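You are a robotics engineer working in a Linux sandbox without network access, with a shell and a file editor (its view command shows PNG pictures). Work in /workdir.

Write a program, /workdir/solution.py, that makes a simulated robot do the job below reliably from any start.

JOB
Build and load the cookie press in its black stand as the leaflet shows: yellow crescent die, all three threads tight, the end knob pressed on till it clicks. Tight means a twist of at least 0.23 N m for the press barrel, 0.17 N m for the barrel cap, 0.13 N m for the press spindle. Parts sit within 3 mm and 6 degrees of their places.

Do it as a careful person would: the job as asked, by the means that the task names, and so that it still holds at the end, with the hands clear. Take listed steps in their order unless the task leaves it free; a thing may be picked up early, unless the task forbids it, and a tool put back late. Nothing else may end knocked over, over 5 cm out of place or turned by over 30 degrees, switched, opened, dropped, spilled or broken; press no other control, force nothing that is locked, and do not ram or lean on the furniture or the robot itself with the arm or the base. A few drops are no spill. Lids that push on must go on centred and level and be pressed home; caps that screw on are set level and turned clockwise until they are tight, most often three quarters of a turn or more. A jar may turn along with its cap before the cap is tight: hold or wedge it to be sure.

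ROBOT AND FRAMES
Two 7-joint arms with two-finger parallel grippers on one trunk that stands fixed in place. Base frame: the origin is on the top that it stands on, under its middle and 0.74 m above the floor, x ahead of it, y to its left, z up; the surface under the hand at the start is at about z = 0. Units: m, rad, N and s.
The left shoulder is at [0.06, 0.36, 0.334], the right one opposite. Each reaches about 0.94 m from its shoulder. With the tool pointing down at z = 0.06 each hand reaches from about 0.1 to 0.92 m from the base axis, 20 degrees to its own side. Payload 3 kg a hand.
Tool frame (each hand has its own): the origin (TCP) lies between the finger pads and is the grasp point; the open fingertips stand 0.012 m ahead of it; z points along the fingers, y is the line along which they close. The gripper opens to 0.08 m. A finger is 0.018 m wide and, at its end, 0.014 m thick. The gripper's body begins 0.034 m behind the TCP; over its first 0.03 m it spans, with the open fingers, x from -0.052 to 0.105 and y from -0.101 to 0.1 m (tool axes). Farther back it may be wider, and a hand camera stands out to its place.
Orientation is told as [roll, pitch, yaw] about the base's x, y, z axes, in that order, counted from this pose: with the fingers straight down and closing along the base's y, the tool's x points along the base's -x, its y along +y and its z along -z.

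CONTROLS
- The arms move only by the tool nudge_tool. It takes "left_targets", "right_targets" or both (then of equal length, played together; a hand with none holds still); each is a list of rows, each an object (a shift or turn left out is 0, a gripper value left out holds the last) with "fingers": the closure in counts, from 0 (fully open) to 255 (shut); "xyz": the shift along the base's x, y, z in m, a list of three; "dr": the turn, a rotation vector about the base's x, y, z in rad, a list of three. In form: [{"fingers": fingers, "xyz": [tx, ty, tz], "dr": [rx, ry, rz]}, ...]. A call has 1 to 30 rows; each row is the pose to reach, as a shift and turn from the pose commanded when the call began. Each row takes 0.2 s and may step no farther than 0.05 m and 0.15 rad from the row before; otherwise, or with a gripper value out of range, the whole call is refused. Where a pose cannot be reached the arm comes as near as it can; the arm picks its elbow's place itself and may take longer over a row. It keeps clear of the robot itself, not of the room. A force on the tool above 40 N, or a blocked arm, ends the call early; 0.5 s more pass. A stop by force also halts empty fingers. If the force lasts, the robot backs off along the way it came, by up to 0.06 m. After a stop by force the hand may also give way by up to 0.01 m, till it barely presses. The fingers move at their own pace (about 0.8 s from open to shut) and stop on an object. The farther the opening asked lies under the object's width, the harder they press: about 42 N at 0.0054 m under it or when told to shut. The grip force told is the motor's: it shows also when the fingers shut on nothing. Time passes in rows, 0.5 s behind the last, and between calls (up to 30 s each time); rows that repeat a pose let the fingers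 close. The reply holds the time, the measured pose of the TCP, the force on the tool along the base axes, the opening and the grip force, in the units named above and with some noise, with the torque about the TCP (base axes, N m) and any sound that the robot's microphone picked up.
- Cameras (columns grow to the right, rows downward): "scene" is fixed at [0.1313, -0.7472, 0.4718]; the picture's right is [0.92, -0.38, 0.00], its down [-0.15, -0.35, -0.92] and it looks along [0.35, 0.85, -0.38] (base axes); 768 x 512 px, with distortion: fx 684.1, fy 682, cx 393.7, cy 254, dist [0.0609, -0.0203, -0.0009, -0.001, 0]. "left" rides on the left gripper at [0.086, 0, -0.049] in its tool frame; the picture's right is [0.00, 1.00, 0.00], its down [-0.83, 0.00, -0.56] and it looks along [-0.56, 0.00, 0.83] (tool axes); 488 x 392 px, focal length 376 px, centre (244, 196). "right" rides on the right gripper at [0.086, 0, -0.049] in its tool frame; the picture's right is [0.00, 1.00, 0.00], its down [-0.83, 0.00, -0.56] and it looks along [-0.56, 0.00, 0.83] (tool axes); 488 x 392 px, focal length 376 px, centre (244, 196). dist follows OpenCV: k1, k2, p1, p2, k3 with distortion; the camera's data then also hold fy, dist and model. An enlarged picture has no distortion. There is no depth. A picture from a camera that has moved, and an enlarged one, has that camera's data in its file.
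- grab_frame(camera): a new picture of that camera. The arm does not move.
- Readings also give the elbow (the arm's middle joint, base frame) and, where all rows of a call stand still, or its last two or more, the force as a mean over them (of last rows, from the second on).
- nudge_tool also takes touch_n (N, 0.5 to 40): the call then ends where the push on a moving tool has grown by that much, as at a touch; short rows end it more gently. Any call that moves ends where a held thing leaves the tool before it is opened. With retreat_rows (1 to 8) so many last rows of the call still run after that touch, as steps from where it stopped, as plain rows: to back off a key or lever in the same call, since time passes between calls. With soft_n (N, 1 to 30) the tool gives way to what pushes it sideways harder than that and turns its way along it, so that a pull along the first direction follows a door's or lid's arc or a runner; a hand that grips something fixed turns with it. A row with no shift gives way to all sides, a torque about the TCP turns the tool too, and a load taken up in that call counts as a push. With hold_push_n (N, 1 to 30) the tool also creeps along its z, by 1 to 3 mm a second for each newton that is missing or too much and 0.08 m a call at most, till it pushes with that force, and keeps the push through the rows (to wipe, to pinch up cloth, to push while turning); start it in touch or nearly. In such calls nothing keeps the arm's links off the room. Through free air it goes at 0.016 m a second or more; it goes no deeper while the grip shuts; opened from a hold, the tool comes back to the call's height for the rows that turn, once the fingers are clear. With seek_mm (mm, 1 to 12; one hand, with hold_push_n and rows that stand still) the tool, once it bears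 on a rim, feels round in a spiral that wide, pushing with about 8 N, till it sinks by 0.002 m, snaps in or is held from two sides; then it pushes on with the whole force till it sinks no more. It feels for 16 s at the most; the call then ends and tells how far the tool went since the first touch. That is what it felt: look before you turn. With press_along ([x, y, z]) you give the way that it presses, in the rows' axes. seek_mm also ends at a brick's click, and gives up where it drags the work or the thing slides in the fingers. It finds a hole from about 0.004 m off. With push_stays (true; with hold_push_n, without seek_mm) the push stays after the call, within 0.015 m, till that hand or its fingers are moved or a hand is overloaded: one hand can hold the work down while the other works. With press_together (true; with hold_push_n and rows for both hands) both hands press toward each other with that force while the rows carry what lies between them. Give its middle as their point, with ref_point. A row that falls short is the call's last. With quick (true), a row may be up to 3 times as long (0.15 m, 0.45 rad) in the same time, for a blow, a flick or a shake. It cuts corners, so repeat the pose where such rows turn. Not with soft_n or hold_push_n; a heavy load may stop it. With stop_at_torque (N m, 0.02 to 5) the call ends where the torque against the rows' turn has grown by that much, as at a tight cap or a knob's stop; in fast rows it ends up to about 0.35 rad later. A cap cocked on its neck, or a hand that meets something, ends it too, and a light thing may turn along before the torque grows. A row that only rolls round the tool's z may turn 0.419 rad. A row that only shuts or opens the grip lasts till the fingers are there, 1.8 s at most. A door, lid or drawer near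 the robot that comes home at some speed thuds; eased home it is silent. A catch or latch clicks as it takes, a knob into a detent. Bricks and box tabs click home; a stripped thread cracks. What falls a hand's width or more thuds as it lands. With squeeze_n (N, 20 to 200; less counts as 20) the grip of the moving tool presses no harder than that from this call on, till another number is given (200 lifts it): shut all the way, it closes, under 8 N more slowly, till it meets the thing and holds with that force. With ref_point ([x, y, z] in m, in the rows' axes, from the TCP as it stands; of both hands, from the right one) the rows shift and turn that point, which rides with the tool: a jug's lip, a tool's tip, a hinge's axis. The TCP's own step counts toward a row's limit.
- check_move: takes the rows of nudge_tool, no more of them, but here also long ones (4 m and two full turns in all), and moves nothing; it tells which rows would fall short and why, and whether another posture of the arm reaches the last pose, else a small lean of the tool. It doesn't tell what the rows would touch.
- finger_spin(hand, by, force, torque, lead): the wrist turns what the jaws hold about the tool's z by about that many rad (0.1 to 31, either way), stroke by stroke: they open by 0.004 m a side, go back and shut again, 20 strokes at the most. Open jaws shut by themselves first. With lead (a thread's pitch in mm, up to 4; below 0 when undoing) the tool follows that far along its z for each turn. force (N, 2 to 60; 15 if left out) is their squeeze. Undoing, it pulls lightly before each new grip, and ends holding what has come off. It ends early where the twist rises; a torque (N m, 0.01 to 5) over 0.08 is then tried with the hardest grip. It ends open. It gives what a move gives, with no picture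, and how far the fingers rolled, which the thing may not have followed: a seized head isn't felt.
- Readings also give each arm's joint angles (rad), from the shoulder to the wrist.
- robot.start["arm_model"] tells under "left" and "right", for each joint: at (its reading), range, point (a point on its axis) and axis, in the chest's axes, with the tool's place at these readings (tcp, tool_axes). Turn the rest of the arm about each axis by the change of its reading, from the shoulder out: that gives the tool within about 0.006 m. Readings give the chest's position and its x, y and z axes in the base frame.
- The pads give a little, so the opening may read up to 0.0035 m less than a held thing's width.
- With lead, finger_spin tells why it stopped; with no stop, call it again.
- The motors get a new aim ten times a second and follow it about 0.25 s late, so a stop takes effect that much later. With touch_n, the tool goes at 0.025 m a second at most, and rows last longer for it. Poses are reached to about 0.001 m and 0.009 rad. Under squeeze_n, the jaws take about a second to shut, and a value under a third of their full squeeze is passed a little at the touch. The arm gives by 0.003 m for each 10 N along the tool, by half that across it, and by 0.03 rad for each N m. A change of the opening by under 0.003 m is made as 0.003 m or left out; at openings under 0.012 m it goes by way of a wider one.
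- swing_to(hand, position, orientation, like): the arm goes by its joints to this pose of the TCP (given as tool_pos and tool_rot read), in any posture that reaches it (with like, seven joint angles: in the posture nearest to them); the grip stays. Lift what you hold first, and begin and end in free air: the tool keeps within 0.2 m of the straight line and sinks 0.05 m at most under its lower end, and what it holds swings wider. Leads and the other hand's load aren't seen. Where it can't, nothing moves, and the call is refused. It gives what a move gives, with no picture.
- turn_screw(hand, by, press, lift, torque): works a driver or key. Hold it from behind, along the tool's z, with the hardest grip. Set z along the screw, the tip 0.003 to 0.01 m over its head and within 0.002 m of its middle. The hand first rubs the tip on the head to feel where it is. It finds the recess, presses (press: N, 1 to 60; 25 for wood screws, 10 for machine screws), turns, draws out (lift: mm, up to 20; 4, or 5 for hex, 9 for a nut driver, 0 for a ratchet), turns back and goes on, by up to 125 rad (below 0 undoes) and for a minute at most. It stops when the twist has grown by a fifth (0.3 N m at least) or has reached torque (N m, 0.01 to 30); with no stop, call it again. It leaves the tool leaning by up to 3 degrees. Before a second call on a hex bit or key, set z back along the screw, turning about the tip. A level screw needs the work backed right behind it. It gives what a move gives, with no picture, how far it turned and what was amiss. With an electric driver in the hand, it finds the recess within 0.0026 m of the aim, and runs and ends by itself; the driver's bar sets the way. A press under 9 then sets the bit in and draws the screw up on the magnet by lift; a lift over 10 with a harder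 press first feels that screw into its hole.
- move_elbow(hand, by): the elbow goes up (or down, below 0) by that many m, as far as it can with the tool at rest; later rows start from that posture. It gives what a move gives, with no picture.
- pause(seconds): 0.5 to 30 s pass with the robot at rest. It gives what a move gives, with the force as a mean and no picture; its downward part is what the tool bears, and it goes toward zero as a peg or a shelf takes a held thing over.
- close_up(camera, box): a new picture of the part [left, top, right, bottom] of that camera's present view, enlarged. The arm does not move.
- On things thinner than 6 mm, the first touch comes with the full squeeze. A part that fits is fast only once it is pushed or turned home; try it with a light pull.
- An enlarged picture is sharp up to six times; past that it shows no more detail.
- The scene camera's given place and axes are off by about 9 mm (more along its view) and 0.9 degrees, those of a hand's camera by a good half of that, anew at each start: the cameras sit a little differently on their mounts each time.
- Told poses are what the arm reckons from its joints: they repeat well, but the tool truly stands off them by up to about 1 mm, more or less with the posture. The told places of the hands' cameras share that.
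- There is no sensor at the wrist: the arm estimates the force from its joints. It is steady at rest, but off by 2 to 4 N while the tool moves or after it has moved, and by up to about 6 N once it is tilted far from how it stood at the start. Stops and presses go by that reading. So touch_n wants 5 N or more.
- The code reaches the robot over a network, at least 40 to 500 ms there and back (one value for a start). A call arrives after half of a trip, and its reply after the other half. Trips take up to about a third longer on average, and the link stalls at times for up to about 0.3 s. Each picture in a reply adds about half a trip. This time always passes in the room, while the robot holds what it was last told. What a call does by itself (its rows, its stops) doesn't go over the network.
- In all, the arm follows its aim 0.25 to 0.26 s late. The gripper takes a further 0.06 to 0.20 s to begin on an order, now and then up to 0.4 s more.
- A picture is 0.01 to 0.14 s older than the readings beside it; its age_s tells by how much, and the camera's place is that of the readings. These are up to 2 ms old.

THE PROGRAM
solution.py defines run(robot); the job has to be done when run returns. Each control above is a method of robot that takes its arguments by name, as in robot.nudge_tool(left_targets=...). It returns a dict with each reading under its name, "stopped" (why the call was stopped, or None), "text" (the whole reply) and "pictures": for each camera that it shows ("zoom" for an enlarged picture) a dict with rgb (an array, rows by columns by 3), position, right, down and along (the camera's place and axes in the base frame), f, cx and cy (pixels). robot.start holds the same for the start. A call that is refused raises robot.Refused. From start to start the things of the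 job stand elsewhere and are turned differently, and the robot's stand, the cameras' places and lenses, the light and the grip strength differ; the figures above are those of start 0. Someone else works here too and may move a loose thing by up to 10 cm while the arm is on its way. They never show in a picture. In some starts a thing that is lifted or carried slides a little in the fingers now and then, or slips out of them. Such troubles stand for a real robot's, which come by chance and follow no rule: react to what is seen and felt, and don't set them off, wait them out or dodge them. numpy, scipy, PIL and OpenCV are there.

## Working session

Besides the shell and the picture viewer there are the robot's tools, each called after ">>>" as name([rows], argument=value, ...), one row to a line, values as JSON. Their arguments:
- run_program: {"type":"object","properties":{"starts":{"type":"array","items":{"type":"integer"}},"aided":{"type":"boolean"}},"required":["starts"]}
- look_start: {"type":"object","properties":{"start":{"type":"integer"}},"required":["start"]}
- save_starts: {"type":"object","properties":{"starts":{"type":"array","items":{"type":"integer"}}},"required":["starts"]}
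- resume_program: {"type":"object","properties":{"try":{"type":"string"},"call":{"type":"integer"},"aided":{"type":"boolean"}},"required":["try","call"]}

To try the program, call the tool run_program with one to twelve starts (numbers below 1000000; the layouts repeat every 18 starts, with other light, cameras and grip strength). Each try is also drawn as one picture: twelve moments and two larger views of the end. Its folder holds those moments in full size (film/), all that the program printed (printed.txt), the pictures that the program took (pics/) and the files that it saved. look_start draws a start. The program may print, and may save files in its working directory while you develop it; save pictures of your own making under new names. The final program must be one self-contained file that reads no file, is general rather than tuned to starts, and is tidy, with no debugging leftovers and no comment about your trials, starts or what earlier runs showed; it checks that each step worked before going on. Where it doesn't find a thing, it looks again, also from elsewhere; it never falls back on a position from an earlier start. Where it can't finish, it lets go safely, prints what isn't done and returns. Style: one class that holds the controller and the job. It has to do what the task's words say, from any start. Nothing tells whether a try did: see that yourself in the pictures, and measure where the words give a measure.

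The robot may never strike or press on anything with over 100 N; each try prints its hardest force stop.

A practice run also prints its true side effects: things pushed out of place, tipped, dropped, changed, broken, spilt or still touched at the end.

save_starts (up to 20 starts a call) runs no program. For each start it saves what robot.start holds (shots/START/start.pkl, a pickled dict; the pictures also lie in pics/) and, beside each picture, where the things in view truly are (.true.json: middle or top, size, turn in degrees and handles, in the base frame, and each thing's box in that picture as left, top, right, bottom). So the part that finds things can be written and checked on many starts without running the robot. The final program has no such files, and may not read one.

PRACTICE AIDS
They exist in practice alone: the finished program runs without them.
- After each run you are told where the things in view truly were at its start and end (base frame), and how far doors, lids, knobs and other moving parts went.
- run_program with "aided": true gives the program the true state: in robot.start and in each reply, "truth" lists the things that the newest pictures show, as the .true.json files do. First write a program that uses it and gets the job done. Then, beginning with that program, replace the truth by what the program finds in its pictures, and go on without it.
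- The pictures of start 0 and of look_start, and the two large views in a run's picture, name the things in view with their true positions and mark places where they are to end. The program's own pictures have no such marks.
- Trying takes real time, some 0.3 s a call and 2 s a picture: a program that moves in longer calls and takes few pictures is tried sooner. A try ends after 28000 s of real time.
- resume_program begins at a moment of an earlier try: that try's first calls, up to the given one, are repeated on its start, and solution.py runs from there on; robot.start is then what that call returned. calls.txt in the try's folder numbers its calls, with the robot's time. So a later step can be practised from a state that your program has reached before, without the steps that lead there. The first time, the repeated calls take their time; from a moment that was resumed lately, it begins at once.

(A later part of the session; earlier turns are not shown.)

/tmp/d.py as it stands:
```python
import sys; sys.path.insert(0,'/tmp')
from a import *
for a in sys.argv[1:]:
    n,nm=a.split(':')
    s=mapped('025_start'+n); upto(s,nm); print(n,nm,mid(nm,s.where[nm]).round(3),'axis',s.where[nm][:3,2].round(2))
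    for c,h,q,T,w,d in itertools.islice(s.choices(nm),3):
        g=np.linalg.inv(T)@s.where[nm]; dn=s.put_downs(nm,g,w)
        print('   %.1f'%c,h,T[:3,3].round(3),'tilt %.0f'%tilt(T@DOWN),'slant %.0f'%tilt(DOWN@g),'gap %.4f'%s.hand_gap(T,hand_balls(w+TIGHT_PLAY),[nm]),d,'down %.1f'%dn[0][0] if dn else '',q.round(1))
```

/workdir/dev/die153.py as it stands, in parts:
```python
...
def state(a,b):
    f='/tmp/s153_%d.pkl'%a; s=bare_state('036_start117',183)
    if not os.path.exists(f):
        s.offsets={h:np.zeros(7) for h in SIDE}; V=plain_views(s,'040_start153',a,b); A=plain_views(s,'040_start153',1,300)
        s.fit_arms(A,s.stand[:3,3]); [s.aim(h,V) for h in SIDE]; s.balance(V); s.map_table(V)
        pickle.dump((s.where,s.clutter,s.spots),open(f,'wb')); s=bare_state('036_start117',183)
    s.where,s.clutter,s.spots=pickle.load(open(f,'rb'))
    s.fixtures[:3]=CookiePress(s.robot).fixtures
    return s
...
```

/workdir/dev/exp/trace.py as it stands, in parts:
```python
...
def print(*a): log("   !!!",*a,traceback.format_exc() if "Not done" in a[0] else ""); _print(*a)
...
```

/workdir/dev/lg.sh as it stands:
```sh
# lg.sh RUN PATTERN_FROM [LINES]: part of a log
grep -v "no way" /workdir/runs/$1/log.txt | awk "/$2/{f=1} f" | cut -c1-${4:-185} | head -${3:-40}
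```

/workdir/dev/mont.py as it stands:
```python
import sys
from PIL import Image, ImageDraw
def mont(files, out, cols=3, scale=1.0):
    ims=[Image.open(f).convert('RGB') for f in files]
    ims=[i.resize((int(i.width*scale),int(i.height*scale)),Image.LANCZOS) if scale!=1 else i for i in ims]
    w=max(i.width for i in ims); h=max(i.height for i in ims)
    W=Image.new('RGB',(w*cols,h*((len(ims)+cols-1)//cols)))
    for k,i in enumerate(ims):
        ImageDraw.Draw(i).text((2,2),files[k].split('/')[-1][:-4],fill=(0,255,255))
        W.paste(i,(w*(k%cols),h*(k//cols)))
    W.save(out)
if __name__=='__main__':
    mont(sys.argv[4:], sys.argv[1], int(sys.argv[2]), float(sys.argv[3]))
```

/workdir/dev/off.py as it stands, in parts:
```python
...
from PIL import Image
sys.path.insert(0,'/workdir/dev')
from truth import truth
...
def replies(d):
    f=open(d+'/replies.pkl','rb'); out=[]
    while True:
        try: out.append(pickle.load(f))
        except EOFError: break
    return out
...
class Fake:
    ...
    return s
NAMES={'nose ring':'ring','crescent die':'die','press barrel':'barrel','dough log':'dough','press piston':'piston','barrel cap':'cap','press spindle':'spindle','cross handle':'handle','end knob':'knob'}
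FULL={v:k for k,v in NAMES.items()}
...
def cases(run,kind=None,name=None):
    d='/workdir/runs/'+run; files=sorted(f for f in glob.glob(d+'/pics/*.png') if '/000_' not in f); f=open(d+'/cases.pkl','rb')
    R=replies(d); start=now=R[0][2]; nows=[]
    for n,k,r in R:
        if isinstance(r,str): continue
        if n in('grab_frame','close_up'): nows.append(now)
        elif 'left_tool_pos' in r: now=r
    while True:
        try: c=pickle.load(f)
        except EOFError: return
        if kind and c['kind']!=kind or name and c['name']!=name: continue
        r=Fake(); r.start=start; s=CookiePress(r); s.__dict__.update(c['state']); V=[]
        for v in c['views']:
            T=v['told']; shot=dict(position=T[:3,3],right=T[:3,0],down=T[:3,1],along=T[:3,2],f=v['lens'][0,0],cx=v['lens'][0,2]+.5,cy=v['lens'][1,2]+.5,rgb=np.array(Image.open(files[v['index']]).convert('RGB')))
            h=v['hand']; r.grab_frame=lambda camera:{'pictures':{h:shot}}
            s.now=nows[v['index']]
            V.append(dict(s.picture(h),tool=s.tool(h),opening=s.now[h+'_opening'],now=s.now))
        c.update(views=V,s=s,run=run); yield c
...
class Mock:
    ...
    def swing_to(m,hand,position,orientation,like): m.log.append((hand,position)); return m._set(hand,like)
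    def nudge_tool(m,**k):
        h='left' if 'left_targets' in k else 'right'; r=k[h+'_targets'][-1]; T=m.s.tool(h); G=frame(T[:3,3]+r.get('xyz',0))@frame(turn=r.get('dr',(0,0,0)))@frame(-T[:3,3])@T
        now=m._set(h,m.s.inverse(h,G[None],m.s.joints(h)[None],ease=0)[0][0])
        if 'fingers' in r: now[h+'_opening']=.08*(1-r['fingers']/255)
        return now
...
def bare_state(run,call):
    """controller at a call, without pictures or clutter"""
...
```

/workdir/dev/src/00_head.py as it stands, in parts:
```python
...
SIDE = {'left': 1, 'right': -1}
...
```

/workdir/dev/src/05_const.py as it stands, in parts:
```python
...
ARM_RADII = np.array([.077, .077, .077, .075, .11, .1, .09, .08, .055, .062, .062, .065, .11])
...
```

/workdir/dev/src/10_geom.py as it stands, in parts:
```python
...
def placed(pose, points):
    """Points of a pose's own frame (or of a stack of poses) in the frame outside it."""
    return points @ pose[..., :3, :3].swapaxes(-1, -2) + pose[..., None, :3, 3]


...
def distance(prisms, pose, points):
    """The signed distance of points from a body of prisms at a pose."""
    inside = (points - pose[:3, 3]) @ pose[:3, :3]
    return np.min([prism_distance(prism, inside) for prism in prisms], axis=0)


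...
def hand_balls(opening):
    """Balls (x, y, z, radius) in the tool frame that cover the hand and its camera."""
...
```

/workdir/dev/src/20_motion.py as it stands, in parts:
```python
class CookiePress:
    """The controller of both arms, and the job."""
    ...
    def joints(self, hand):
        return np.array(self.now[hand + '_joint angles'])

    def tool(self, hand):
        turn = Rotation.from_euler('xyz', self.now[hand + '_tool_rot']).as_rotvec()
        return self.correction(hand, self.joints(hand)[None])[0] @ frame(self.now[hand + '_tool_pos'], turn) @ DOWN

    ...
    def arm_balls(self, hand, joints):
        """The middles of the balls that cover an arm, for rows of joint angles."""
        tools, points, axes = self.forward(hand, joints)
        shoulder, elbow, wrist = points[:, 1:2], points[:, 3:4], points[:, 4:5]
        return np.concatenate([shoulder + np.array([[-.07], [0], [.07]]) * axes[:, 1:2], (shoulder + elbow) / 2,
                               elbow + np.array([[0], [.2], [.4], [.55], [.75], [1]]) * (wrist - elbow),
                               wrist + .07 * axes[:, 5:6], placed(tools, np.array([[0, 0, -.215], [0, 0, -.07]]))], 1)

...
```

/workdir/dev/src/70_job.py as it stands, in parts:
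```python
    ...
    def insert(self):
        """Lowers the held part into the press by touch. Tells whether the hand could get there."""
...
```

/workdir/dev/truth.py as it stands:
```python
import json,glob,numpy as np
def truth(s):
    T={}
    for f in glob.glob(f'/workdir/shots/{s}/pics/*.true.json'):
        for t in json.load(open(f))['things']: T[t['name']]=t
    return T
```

```bash
cd /workdir; cp dev/old/solution_038.py solution.py; for r in 153 171; do echo == $r; bash dev/lg.sh 041_start$r "study die" 34 480 | grep -v "^  File\|^    \(self\|~\|raise\|if\)"; done
```

```text
== 153
 108  216 study die mid [0.2012 0.3213 0.0181] t0.0 y-154.0 true [0.201, 0.321, 0.018] t0 y-93.0 share 0.83 
 111  224 approach right tool [0.2025 0.3203 0.0279 t10.0 y-34.0] grip [0.4 0.0 12.0 | -9.9 0.0 -60.4] direct True 
 112  225 glide right goal [0.2097 0.3155 0.0772 t10.0 y-34.0] at [0.2098 0.3150 0.0767 t9.9 y-34.0]  F[0.5, 1.3, 2.7] 
 114  227 glide right goal [0.2055 0.3181 0.0525 t9.8 y-34.0] at [0.2051 0.3181 0.0526 t9.9 y-34.0]  F[0.0, 1.0, 1.8] 
     final right goal [0.2022 0.3205 0.0278 t9.6 y-34.0] at [0.2043 0.3198 0.0390 t9.8 y-34.1] dt 1.7 [0.0, 1.0, 1.8] [-1.3, 2.6, 0.0] [-0.3, -0.08, 0.08] [0.588, 1.168, 0.923, 1.566, -0.923, 0.859, -0.771] 
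   !!! Trying again: the fingers did not get round the die 
 123  242 study die mid [0.2013 0.3213 0.0183] t0.0 y-103.1 true [0.201, 0.321, 0.018] t0 y-93.0 share 0.82 
 123  242 in_the_way barrel 
 129  258 study barrel unknown true [0.295, 0.383, 0.033] t93 y13.0 share 0.19 (11s)
 156  297 map_table 12 views; missing []; leaflets ['[0.4300 0.0340 0.0000 t0.0 y5.0]', '[0.4880 0.7700 0.0000 t0.0 y0.0]'] (22s)
 168  341 study barrel mid [0.2946 0.3832 0.0345] t92.5 y-170.1 true [0.295, 0.383, 0.033] t93 y13.0 share 0.41 (12s)
 170  361 approach left tool [0.2958 0.3886 0.0422 t35.5 y-71.3] grip [40.7 0.0 33.0 | -49.6 -0.0 -82.3] direct False (3s)
 171  362 glide left goal [0.3022 0.4170 0.0829 t35.5 y-71.3] at [0.3016 0.4171 0.0825 t35.2 y-71.5]  F[0.0, -0.4, -0.3] 
 173  364 glide left goal [0.2992 0.4028 0.0624 t35.6 y-71.4] at [0.2996 0.4032 0.0626 t35.7 y-71.3]  F[0.5, -0.1, 1.2] 
     final left goal [0.2962 0.3880 0.0420 t35.8 y-71.6] at [0.2959 0.3873 0.0421 t35.7 y-71.2] dt 1.9 [0.5, -0.1, 1.2] [-0.8, -1.3, 0.1] [-0.01, 0.23, 0.41] [-0.054, 0.152, -0.255, 2.89, 0.956, 0.712, 0.571] 
 179  372 pick open 0.0454 force 24.4 grip [40.3 0.0 32.5 | -49.7 0.0 -82.2] 
 193  382 check_grip [39.5 0.0 33.5 | -49.2 -0.0 -82.0] mid [0.1644 0.0203 0.0655] true [0.165, 0.02, 0.064] t90 y-89.0 share 0.42 
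 194  385 glide left goal [0.1682 0.0200 0.0492 t29.8 y180.0] at [0.1674 0.0203 0.0492 t29.6 y-179.9]  F[0.7, -0.7, 0.6] 
 195  387 glide left goal [0.1682 0.0200 0.0292 t29.8 y180.0] at [0.1681 0.0193 0.0364 t29.7 y-179.9] touch F[0.4, 0.7, 1.3] 
 197  390 put_down done 
 208  411 study die mid [0.2013 0.3213 0.0178] t0.0 y-120.2 true [0.201, 0.321, 0.018] t0 y-93.0 share 0.82 
 210  417 approach right tool [0.2025 0.3216 0.0252 t10.0 y14.8] grip [0.4 0.0 9.5 | -9.9 0.0 -45.4] direct True 
 211  418 glide right goal [0.2109 0.3239 0.0745 t10.0 y14.8] at [0.2114 0.3241 0.0746 t9.8 y14.7]  F[1.5, 1.9, 3.0] 
 213  420 glide right goal [0.2062 0.3228 0.0498 t9.9 y14.8] at [0.2058 0.3232 0.0501 t9.9 y14.7]  F[0.1, 1.7, 0.3] 
     final right goal [0.2016 0.3215 0.0251 t9.8 y14.8] at [0.2036 0.3219 0.0389 t9.9 y14.7] dt 1.4 [0.1, 1.7, 0.3] [0.7, 2.9, 0.3] [-0.21, 0.2, 0.19] [0.607, 1.283, 1.033, 1.414, -0.965, 1.115, -1.639] 
   !!! Trying again: the fingers did not get round the die 
 222  436 study die mid [0.2012 0.3215 0.0178] t0.0 y-121.3 true [0.201, 0.321, 0.018] t0 y-93.0 share 0.78 
 224  444 approach right tool [0.2021 0.3206 0.0252 t10.0 y-46.3] grip [0.4 -0.0 9.5 | -9.9 0.0 -104.8] direct True 
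 225  445 glide right goal [0.2081 0.3144 0.0744 t10.0 y-46.3] at [0.2072 0.3138 0.0747 t10.0 y-46.5]  F[1.1, 1.2, 2.7] 
 226  446 glide right goal [0.2081 0.3144 0.0744 t10.0 y-46.3] at [0.2086 0.3146 0.0747 t9.8 y-46.1]  F[0.0, 1.7, 1.0] 
 228  448 glide right goal [0.2043 0.3179 0.0498 t9.8 y-46.3] at [0.2037 0.3180 0.0495 t10.0 y-46.5]  F[-0.2, 3.0, 1.8] 
     final right goal [0.2009 0.3211 0.0251 t9.7 y-46.3] at [0.2024 0.3204 0.0320 t10.0 y-46.5] dt 1.6 [-0.2, 3.0, 1.8] [-1.8, 3.1, 1.1] [-0.22, -0.25, 0.2] [0.593, 1.164, 0.902, 1.592, -0.972, 0.798, -0.515] 
   !!! Trying again: the fingers did not get round the die 
 237  462 study die mid [0.2011 0.3214 0.018 ] t0.0 y-121.2 true [0.201, 0.321, 0.018] t0 y-93.0 share 0.81 
== 171
 106  219 study die mid [0.1956 0.3372 0.0165] t17.7 y-31.1 true [0.196, 0.337, 0.017] t18 y-90.0 share 0.78 (4s)
 106  219 approach none 
   !!! Not done: die, barrel, dough, piston, cap, spindle, handle, knob (would shove) Traceback (most recent call last):
    return _mp(s,n)
                              ~~~~~~~~~~~~^^^^^^
    def _noshove(s,n): raise LookupError('would shove')
                       ^^^^^^^^^^^^^^^^^^^^^^^^^^^^^^^^
LookupError: would shove
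```

```bash
cd /workdir; cat > /tmp/b.py <<'E'
import sys; sys.path.insert(0,'/workdir/dev')
from off import *
R=replies('/workdir/runs/041_start153'); print(R[116][2]['text'][-900:])
def gaps(s,h):
    q=s.joints(h); o,=set(SIDE)-{h}; B=s.arm_balls(h,q[None])[0]; O=s.arm_balls(o,s.joints(o)[None])[0]
    A=np.linalg.norm(B[:,None]-O,axis=-1)-ARM_RADII[:,None]-ARM_RADII
    H=hand_balls(s.now[h+'_opening']); P=placed(s.tool(h),H[:,:3]); HA=np.linalg.norm(P[:,None]-O,axis=-1)-H[:,3:]-ARM_RADII
    return 'q %s other %s\n    trunk %s\n    base %s\n    arms %.3f %s hand-arm %.3f'%(q.round(2),s.joints(o).round(2),(distance(*s.fixtures[0],B)-ARM_RADII)[3:].round(3),(np.min([distance(*f,B) for f in s.fixtures[1:3]],0)-ARM_RADII)[3:].round(3),A.min(),np.unravel_index(A.argmin(),A.shape),HA.min())
for run,i in (('041_start153',116),('041_start153',215),('041_start153',230),('036_start117',193)):
    s=bare_state(run,i); print(run,i,s.tool('right')[:3,3],s.now['right_elbow'],gaps(s,'right'))
E
python /tmp/b.py; cut -c1-200 runs/041_start171/log.txt | head -24
```

```text
os: [0.3431, 0.8178, 0.4342]
left_tool_rot: [0.108, -0.051, -0.007]
left_wrist_force: [0.1, 1.1, 0.0]
left_ft_torque: [-0.07, 0.17, -0.04]
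left_opening: 0.0799
left_grip_force: 0.0
left_joint angles: [0.07, -0.283, -0.976, 1.998, -0.279, 1.199, -0.819]
left_elbow: [0.0212, 0.4311, 0.6498]
right_tool_pos: [0.2035, 0.32, 0.0394]
right_tool_rot: [0.007, -0.176, 2.544]
right_wrist_force: [-1.3, 2.6, 0.0]
right_ft_torque: [-0.3, -0.08, 0.08]
right_opening: 0.0515
right_grip_force: 0.0
right_joint angles: [0.588, 1.168, 0.923, 1.566, -0.923, 0.859, -0.771]
right_elbow: [0.2811, -0.133, 0.4119]
right hand out of reach, approached as far as the arm can: row 4 (row 4: the arm would meet the robot's body; short by 0.003 m and 0.0 rad)
right joints allow a turn about the tool's z of: [0.349, -0.873]
chest position: [-0.0, -0.0, 0.3341]
chest axes: [[1.0, 0.0, 0.0], [0.0, 1.0, 0.0], [0.0, 0.0, 1.0]]
041_start153 116 [0.2043 0.3198 0.039 ] [0.2811, -0.133, 0.4119] q [ 0.59  1.17  0.92  1.57 -0.92  0.86 -0.77] other [ 0.07 -0.28 -0.98  2.   -0.28  1.2  -0.82]
    trunk [0.175 0.151 0.133 0.13  0.142 0.184 0.163 0.119 0.193 0.113]
    base [ 0.016  0.14   0.199  0.253  0.217  0.183  0.104  0.072  0.053 -0.045]
    arms 0.044 (np.int64(10), np.int64(0)) hand-arm 0.059
041_start153 215 [0.2036 0.3219 0.0389] [0.278, -0.122, 0.384] q [ 0.61  1.28  1.03  1.41 -0.96  1.12 -1.64] other [ 0.08 -0.3  -0.98  2.   -0.3   1.2  -0.81]
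    trunk [0.169 0.144 0.128 0.13  0.147 0.197 0.171 0.148 0.219 0.125]
    base [ 0.018  0.145  0.209  0.237  0.199  0.165  0.096  0.05   0.048 -0.048]
    arms 0.025 (np.int64(10), np.int64(0)) hand-arm 0.060
041_start153 230 [0.2024 0.3204 0.032 ] [0.281, -0.1332, 0.412] q [ 0.59  1.16  0.9   1.59 -0.97  0.8  -0.52] other [ 0.08 -0.3  -0.98  2.   -0.3   1.2  -0.81]
    trunk [0.175 0.151 0.132 0.128 0.138 0.179 0.153 0.107 0.183 0.111]
    base [ 0.016  0.14   0.197  0.254  0.218  0.184  0.099  0.073  0.048 -0.049]
    arms 0.052 (np.int64(10), np.int64(0)) hand-arm 0.056
036_start117 193 [0.2008 0.3213 0.0257] [0.2799, -0.1301, 0.4081] q [ 0.6   1.18  0.9   1.58 -1.01  0.8  -0.39] other [ 0.08 -0.29 -0.98  2.   -0.29  1.2  -0.81]
    trunk [0.174 0.149 0.13  0.126 0.137 0.178 0.148 0.1   0.181 0.112]
    base [ 0.016  0.14   0.198  0.251  0.215  0.181  0.094  0.068  0.043 -0.052]
    arms 0.052 (np.int64(11), np.int64(0)) hand-arm 0.055
  64  105 calibrate [0.2796 0.0803 0.0000 t0.0 y0.0][[-0.6, 0.3, -0.2, 0.3, 0.5, -0.6, 0.0], [0.0, -0.1, 0.2, -0.1, -0.8, -0.3, 0.0]] (7s)
  64  105 map_table 12 views; missing []; leaflets ['[0.4300 0.0360 0.0000 t0.0 y4.0]', '[0.4860 0.7700 0.0000 t0.0 y0.0]'] (20s)
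  71  141 study ring mid [0.317  0.2169 0.0176] t0.0 y137.4 true [0.318, 0.217, 0.018] t0 y77.0 share 0.73 (9s)
  73  154 approach right tool [0.3170 0.2169 0.0287 t0.0 y167.4] grip [0.0 -0.0 21.0 | 0.0 0.0 -150.0] direct True 
  74  155 glide right goal [0.3170 0.2169 0.0787 t0.0 y167.4] at [0.3164 0.2159 0.0787 t0.1 y167.3]  F[1.2, 0.6, 2.1] 
  75  156 glide right goal [0.3170 0.2169 0.0787 t0.0 y167.4] at [0.3177 0.2174 0.0789 t0.4 y167.3]  F[0.7, 0.6, 0.9] 
  77  158 glide right goal [0.3168 0.2169 0.0536 t0.0 y167.4] at [0.3169 0.2173 0.0540 t0.5 y167.3]  F[0.8, 0.2, 1.4] 
     final right goal [0.3170 0.2169 0.0285 t0.1 y167.5] at [0.3171 0.2170 0.0281 t0.1 y167.7] dt 2.1 [0.8, 0.2, 1.4] [0.9, 1.2, 1.6] [-0.13, 0.13, 0.01] [1.047, 0.723, 0.105, 1.864, -0.133, 0.56, 1.4
  83  166 pick open 0.0557 force 26.5 grip [0.0 0.0 20.3 | -0.2 -0.0 -149.8] 
  86  172 glide right goal [0.2796 0.0802 0.0443 t0.2 y-59.7] at [0.2800 0.0800 0.0443 t0.2 y-59.9]  F[2.1, 2.1, 0.2] 
  88  174 check_grip [-0.0 0.0 19.7 | -2.0 0.0 -149.7] mid [0.2796 0.0803 0.0346] true [0.279, 0.082, 0.037] t1 y-150.0 share 0.42 
  89  175 glide right goal [0.2800 0.0796 0.0377 t2.0 y-59.7] at [0.2794 0.0803 0.0373 t2.1 y-59.6]  F[0.9, 0.9, -0.4] 
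  90  176 glide right goal [0.2800 0.0796 0.0377 t2.0 y-59.7] at [0.2810 0.0793 0.0375 t2.1 y-59.6]  F[-0.1, 0.0, -0.4] 
  91  177 glide right goal [0.2800 0.0796 0.0377 t2.0 y-59.7] at [0.2789 0.0803 0.0380 t2.0 y-59.6]  F[1.9, 0.6, -0.5] 
  92  179 glide right goal [0.2800 0.0796 0.0177 t2.0 y-59.7] at [0.2801 0.0802 0.0291 t2.1 y-59.9] touch F[1.5, -0.1, 0.2] 
  93  186 press {'seek_mm': 4} at [0.2807 0.0783 0.0267 t0.8 y-60.4] the right tool went since the first touch: [0.0002, -0.0012, -0.0019] / stopped in row 10 (right hand): it sank and bears again, or
 100  197 study ring mid [0.2801 0.0802 0.0159] t0.7 y149.9 true [0.28, 0.08, 0.016] t0 y-150.0 share 0.71 (8s)
 106  219 study die mid [0.1956 0.3372 0.0165] t17.7 y-31.1 true [0.196, 0.337, 0.017] t18 y-90.0 share 0.78 (4s)
 106  219 approach none 
   !!! Not done: die, barrel, dough, piston, cap, spindle, handle, knob (would shove) Traceback (most recent call last):
  File "solution.py", line 1587, in run
    self.mount_part(name)
    ~~~~~~~~~~~~~~~^^^^^^
  File "solution.py", line 1694, in _mp2
```

View /workdir/runs/041_start171/film.png

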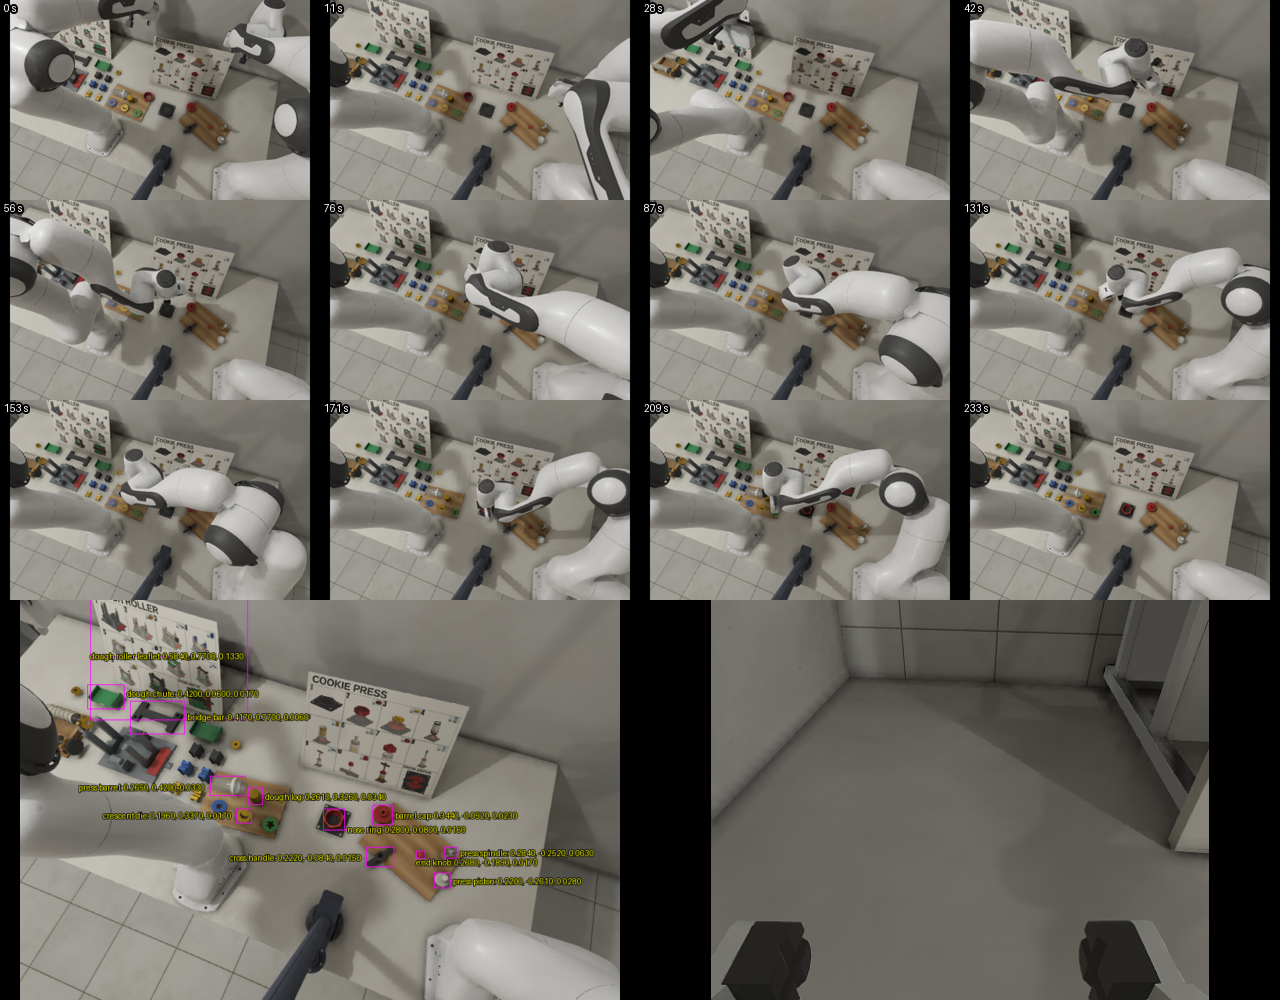

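```bash
cd /workdir; cat > /tmp/b.py <<'E'
import sys; sys.path.insert(0,'/workdir/dev')
from off import *
def show(run,i,h,k=3):
    R=replies('/workdir/runs/'+run); r=Fake(); r.start=R[0][2]; s=CookiePress(r); s.now=R[i][2]
    B=hand_balls(s.now[h+'_opening']); P=placed(s.tool(h),B[:,:3]); g=np.array([distance(p,q,P)-B[:,3] for p,q in s.fixtures])
    print(run,i,h,s.tool(h)[:3,3],'open',s.now[h+'_opening'],'arm_gap-other',[ (round(float(g.flat[j]),4),B[j%len(B)].round(3).tolist(),(P[j%len(B)]-s.fixtures[j//len(B)][1][:3,3]).round(3).tolist()) for j in np.argsort(g,axis=None)[:k]])
for a in (('041_start153',116),('041_start153',215),('041_start153',230),('036_start117',193)): show(*a,'right')
print('--- all guard stops')
for d in sorted(glob.glob('/workdir/runs/0[23]*/replies.pkl')):
    run=d.split('/')[3]
    if run<'027': continue
    for i,(n,k,rep) in enumerate(replies(os.path.dirname(d))):
        if n=='nudge_tool' and not isinstance(rep,str) and "robot's body" in rep['text']: show(run,i,'left' if 'left_targets' in k else 'right',1)
print('--- 171'); last={}
for i,(n,k,rep) in enumerate(replies('/workdir/runs/041_start171')):
    for t in ([] if isinstance(rep,str) else rep.get('truth',[])):
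        if t['name'] in('crescent die','dough log','press barrel','die board','nose ring','star die') and i<85:
            if t['name'] in last and np.abs(np.subtract(last[t['name']][1],t['centre'])).max()>.002: print(t['name'],last[t['name']],'->',i,t['centre'])
            last[t['name']]=i,t['centre']
print(last)
E
python /tmp/b.py; python dev/mont.py m.png 2 1 runs/041_start153/pics/000_scene.png runs/036_start117/pics/000_scene.png
```

```text
041_start153 116 right [0.2035 0.32   0.0394] open 0.0515 arm_gap-other [(0.0008, [-0.04, 0.0, -0.064, 0.025], [0.12, -0.024, 0.109]), (0.0154, [0.0, 0.0, -0.145, 0.068], [0.165, -0.053, 0.182]), (0.0257, [0.0, 0.039, -0.064, 0.03], [0.131, -0.078, 0.103])]
041_start153 215 right [0.2025 0.3222 0.0393] open 0.0515 arm_gap-other [(0.0018, [-0.04, 0.0, -0.064, 0.025], [0.115, -0.045, 0.109]), (0.0123, [0.0, 0.0, -0.145, 0.068], [0.167, -0.032, 0.182]), (0.0127, [0.0, -0.078, -0.064, 0.03], [0.134, 0.04, 0.103])]
041_start153 230 right [0.2016 0.3205 0.0324] open 0.0515 arm_gap-other [(0.0019, [-0.04, 0.0, -0.064, 0.025], [0.122, -0.019, 0.102]), (0.0092, [0.0, 0.0, -0.145, 0.068], [0.159, -0.058, 0.175]), (0.0103, [0.0, 0.078, -0.064, 0.03], [0.093, -0.101, 0.096])]
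036_start117 193 right [0.2011 0.3208 0.0254] open 0.0523 arm_gap-other [(0.0012, [0.0, 0.078, -0.064, 0.03], [0.086, -0.095, 0.089]), (0.0025, [-0.04, 0.0, -0.064, 0.025], [0.123, -0.016, 0.095]), (0.0027, [-0.014, 0.095, -0.042, 0.011], [0.062, -0.092, 0.069])]
--- all guard stops
027_start9 201 right [0.2019 0.318  0.0312] open 0.0515 arm_gap-other [(0.0013, [-0.04, 0.0, -0.064, 0.025], [0.121, -0.021, 0.101])]
034_start45 189 right [0.2022 0.3199 0.034 ] open 0.0511 arm_gap-other [(0.0016, [-0.04, 0.0, -0.064, 0.025], [0.122, -0.02, 0.104])]
037_start118 724 left [ 0.1019 -0.1683  0.0471] open 0.0274 arm_gap-other [(0.0005, [0.014, -0.095, -0.042, 0.011], [0.061, 0.09, 0.064])]
037_start118 725 left [ 0.1019 -0.1683  0.0469] open 0.0274 arm_gap-other [(0.0005, [0.014, -0.095, -0.042, 0.011], [0.061, 0.09, 0.064])]
037_start118 726 left [ 0.1019 -0.1683  0.0469] open 0.0274 arm_gap-other [(0.0005, [0.014, -0.095, -0.042, 0.011], [0.061, 0.09, 0.064])]
--- 171
nose ring (79, [0.318, 0.217, 0.018]) -> 80 [0.319, 0.216, 0.021]
crescent die (79, [0.201, 0.321, 0.018]) -> 80 [0.196, 0.337, 0.017]
dough log (79, [0.263, 0.306, 0.034]) -> 80 [0.261, 0.326, 0.034]
press barrel (79, [0.275, 0.38, 0.033]) -> 80 [0.265, 0.42, 0.033]
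die board (79, [0.246, 0.319, 0.008]) -> 80 [0.235, 0.359, 0.008]
star die (79, [0.205, 0.406, 0.018]) -> 80 [0.197, 0.42, 0.016]
nose ring (81, [0.319, 0.216, 0.021]) -> 82 [0.319, 0.216, 0.081]
nose ring (83, [0.319, 0.216, 0.081]) -> 84 [0.301, 0.189, 0.164]
{'nose ring': (84, [0.301, 0.189, 0.164]), 'crescent die': (84, [0.196, 0.337, 0.017]), 'dough log': (84, [0.261, 0.326, 0.034]), 'press barrel': (84, [0.265, 0.42, 0.033]), 'star die': (84, [0.197, 0.42, 0.016]), 'die board': (84, [0.235, 0.359, 0.008])}
```

View /workdir/m.png

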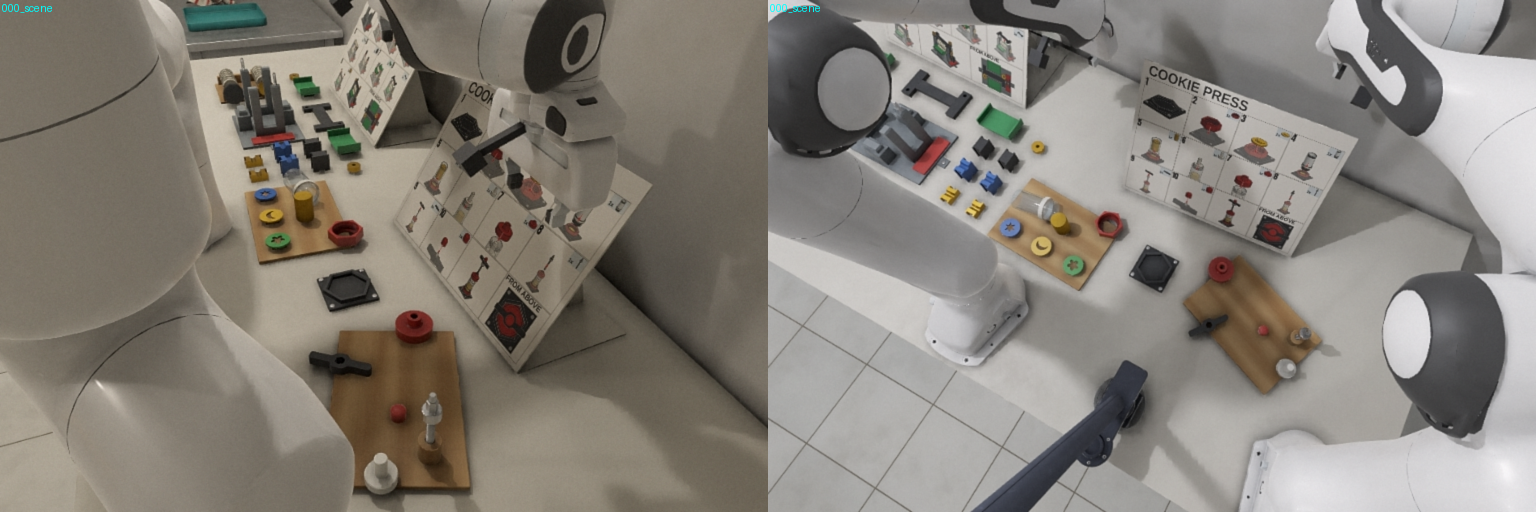

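```bash
cd /workdir && cmp solution.py dev/old/solution_038.py && echo same && wc -l solution.py dev/src/*.py && ls dev dev/exp && diff -r dev/src dev/old/src_038 && echo srcsame
```

```text
same
  1595 solution.py
    28 dev/src/00_head.py
    64 dev/src/05_const.py
   205 dev/src/10_geom.py
   279 dev/src/20_motion.py
   111 dev/src/30_vision.py
    98 dev/src/35_fit.py
   184 dev/src/40_map.py
   110 dev/src/50_look.py
   327 dev/src/60_grasp.py
   189 dev/src/70_job.py
  3190 total
dev:
allsurv.py
am.py
base.py
build.sh
cache
cal1.py
close.py
die153.py
dims.py
ed.py
exp
griphyp.py
gripshare.py
gripstat.py
kin.py
leaf.py
lg.sh
lost.py
mem.py
mont.py
moved.py
off.py
old
phantom.py
phantom2.py
probes.py
refus.py
relast.py
rep.py
restudy.py
same.py
show.sh
slides.py
src
stat.py
stops.py
surv.py
sweep.py
t1.py
t2.py
t3.py
t4.py
track.py
truth.py
tune.py
upright.py
verify.py

dev/exp:
cases.py
collect.py
drops.py
faults.py
log.py
probe.py
resume.py
spin_probe.py
survey1.py
trace.py
upto_die.py
srcsame
```

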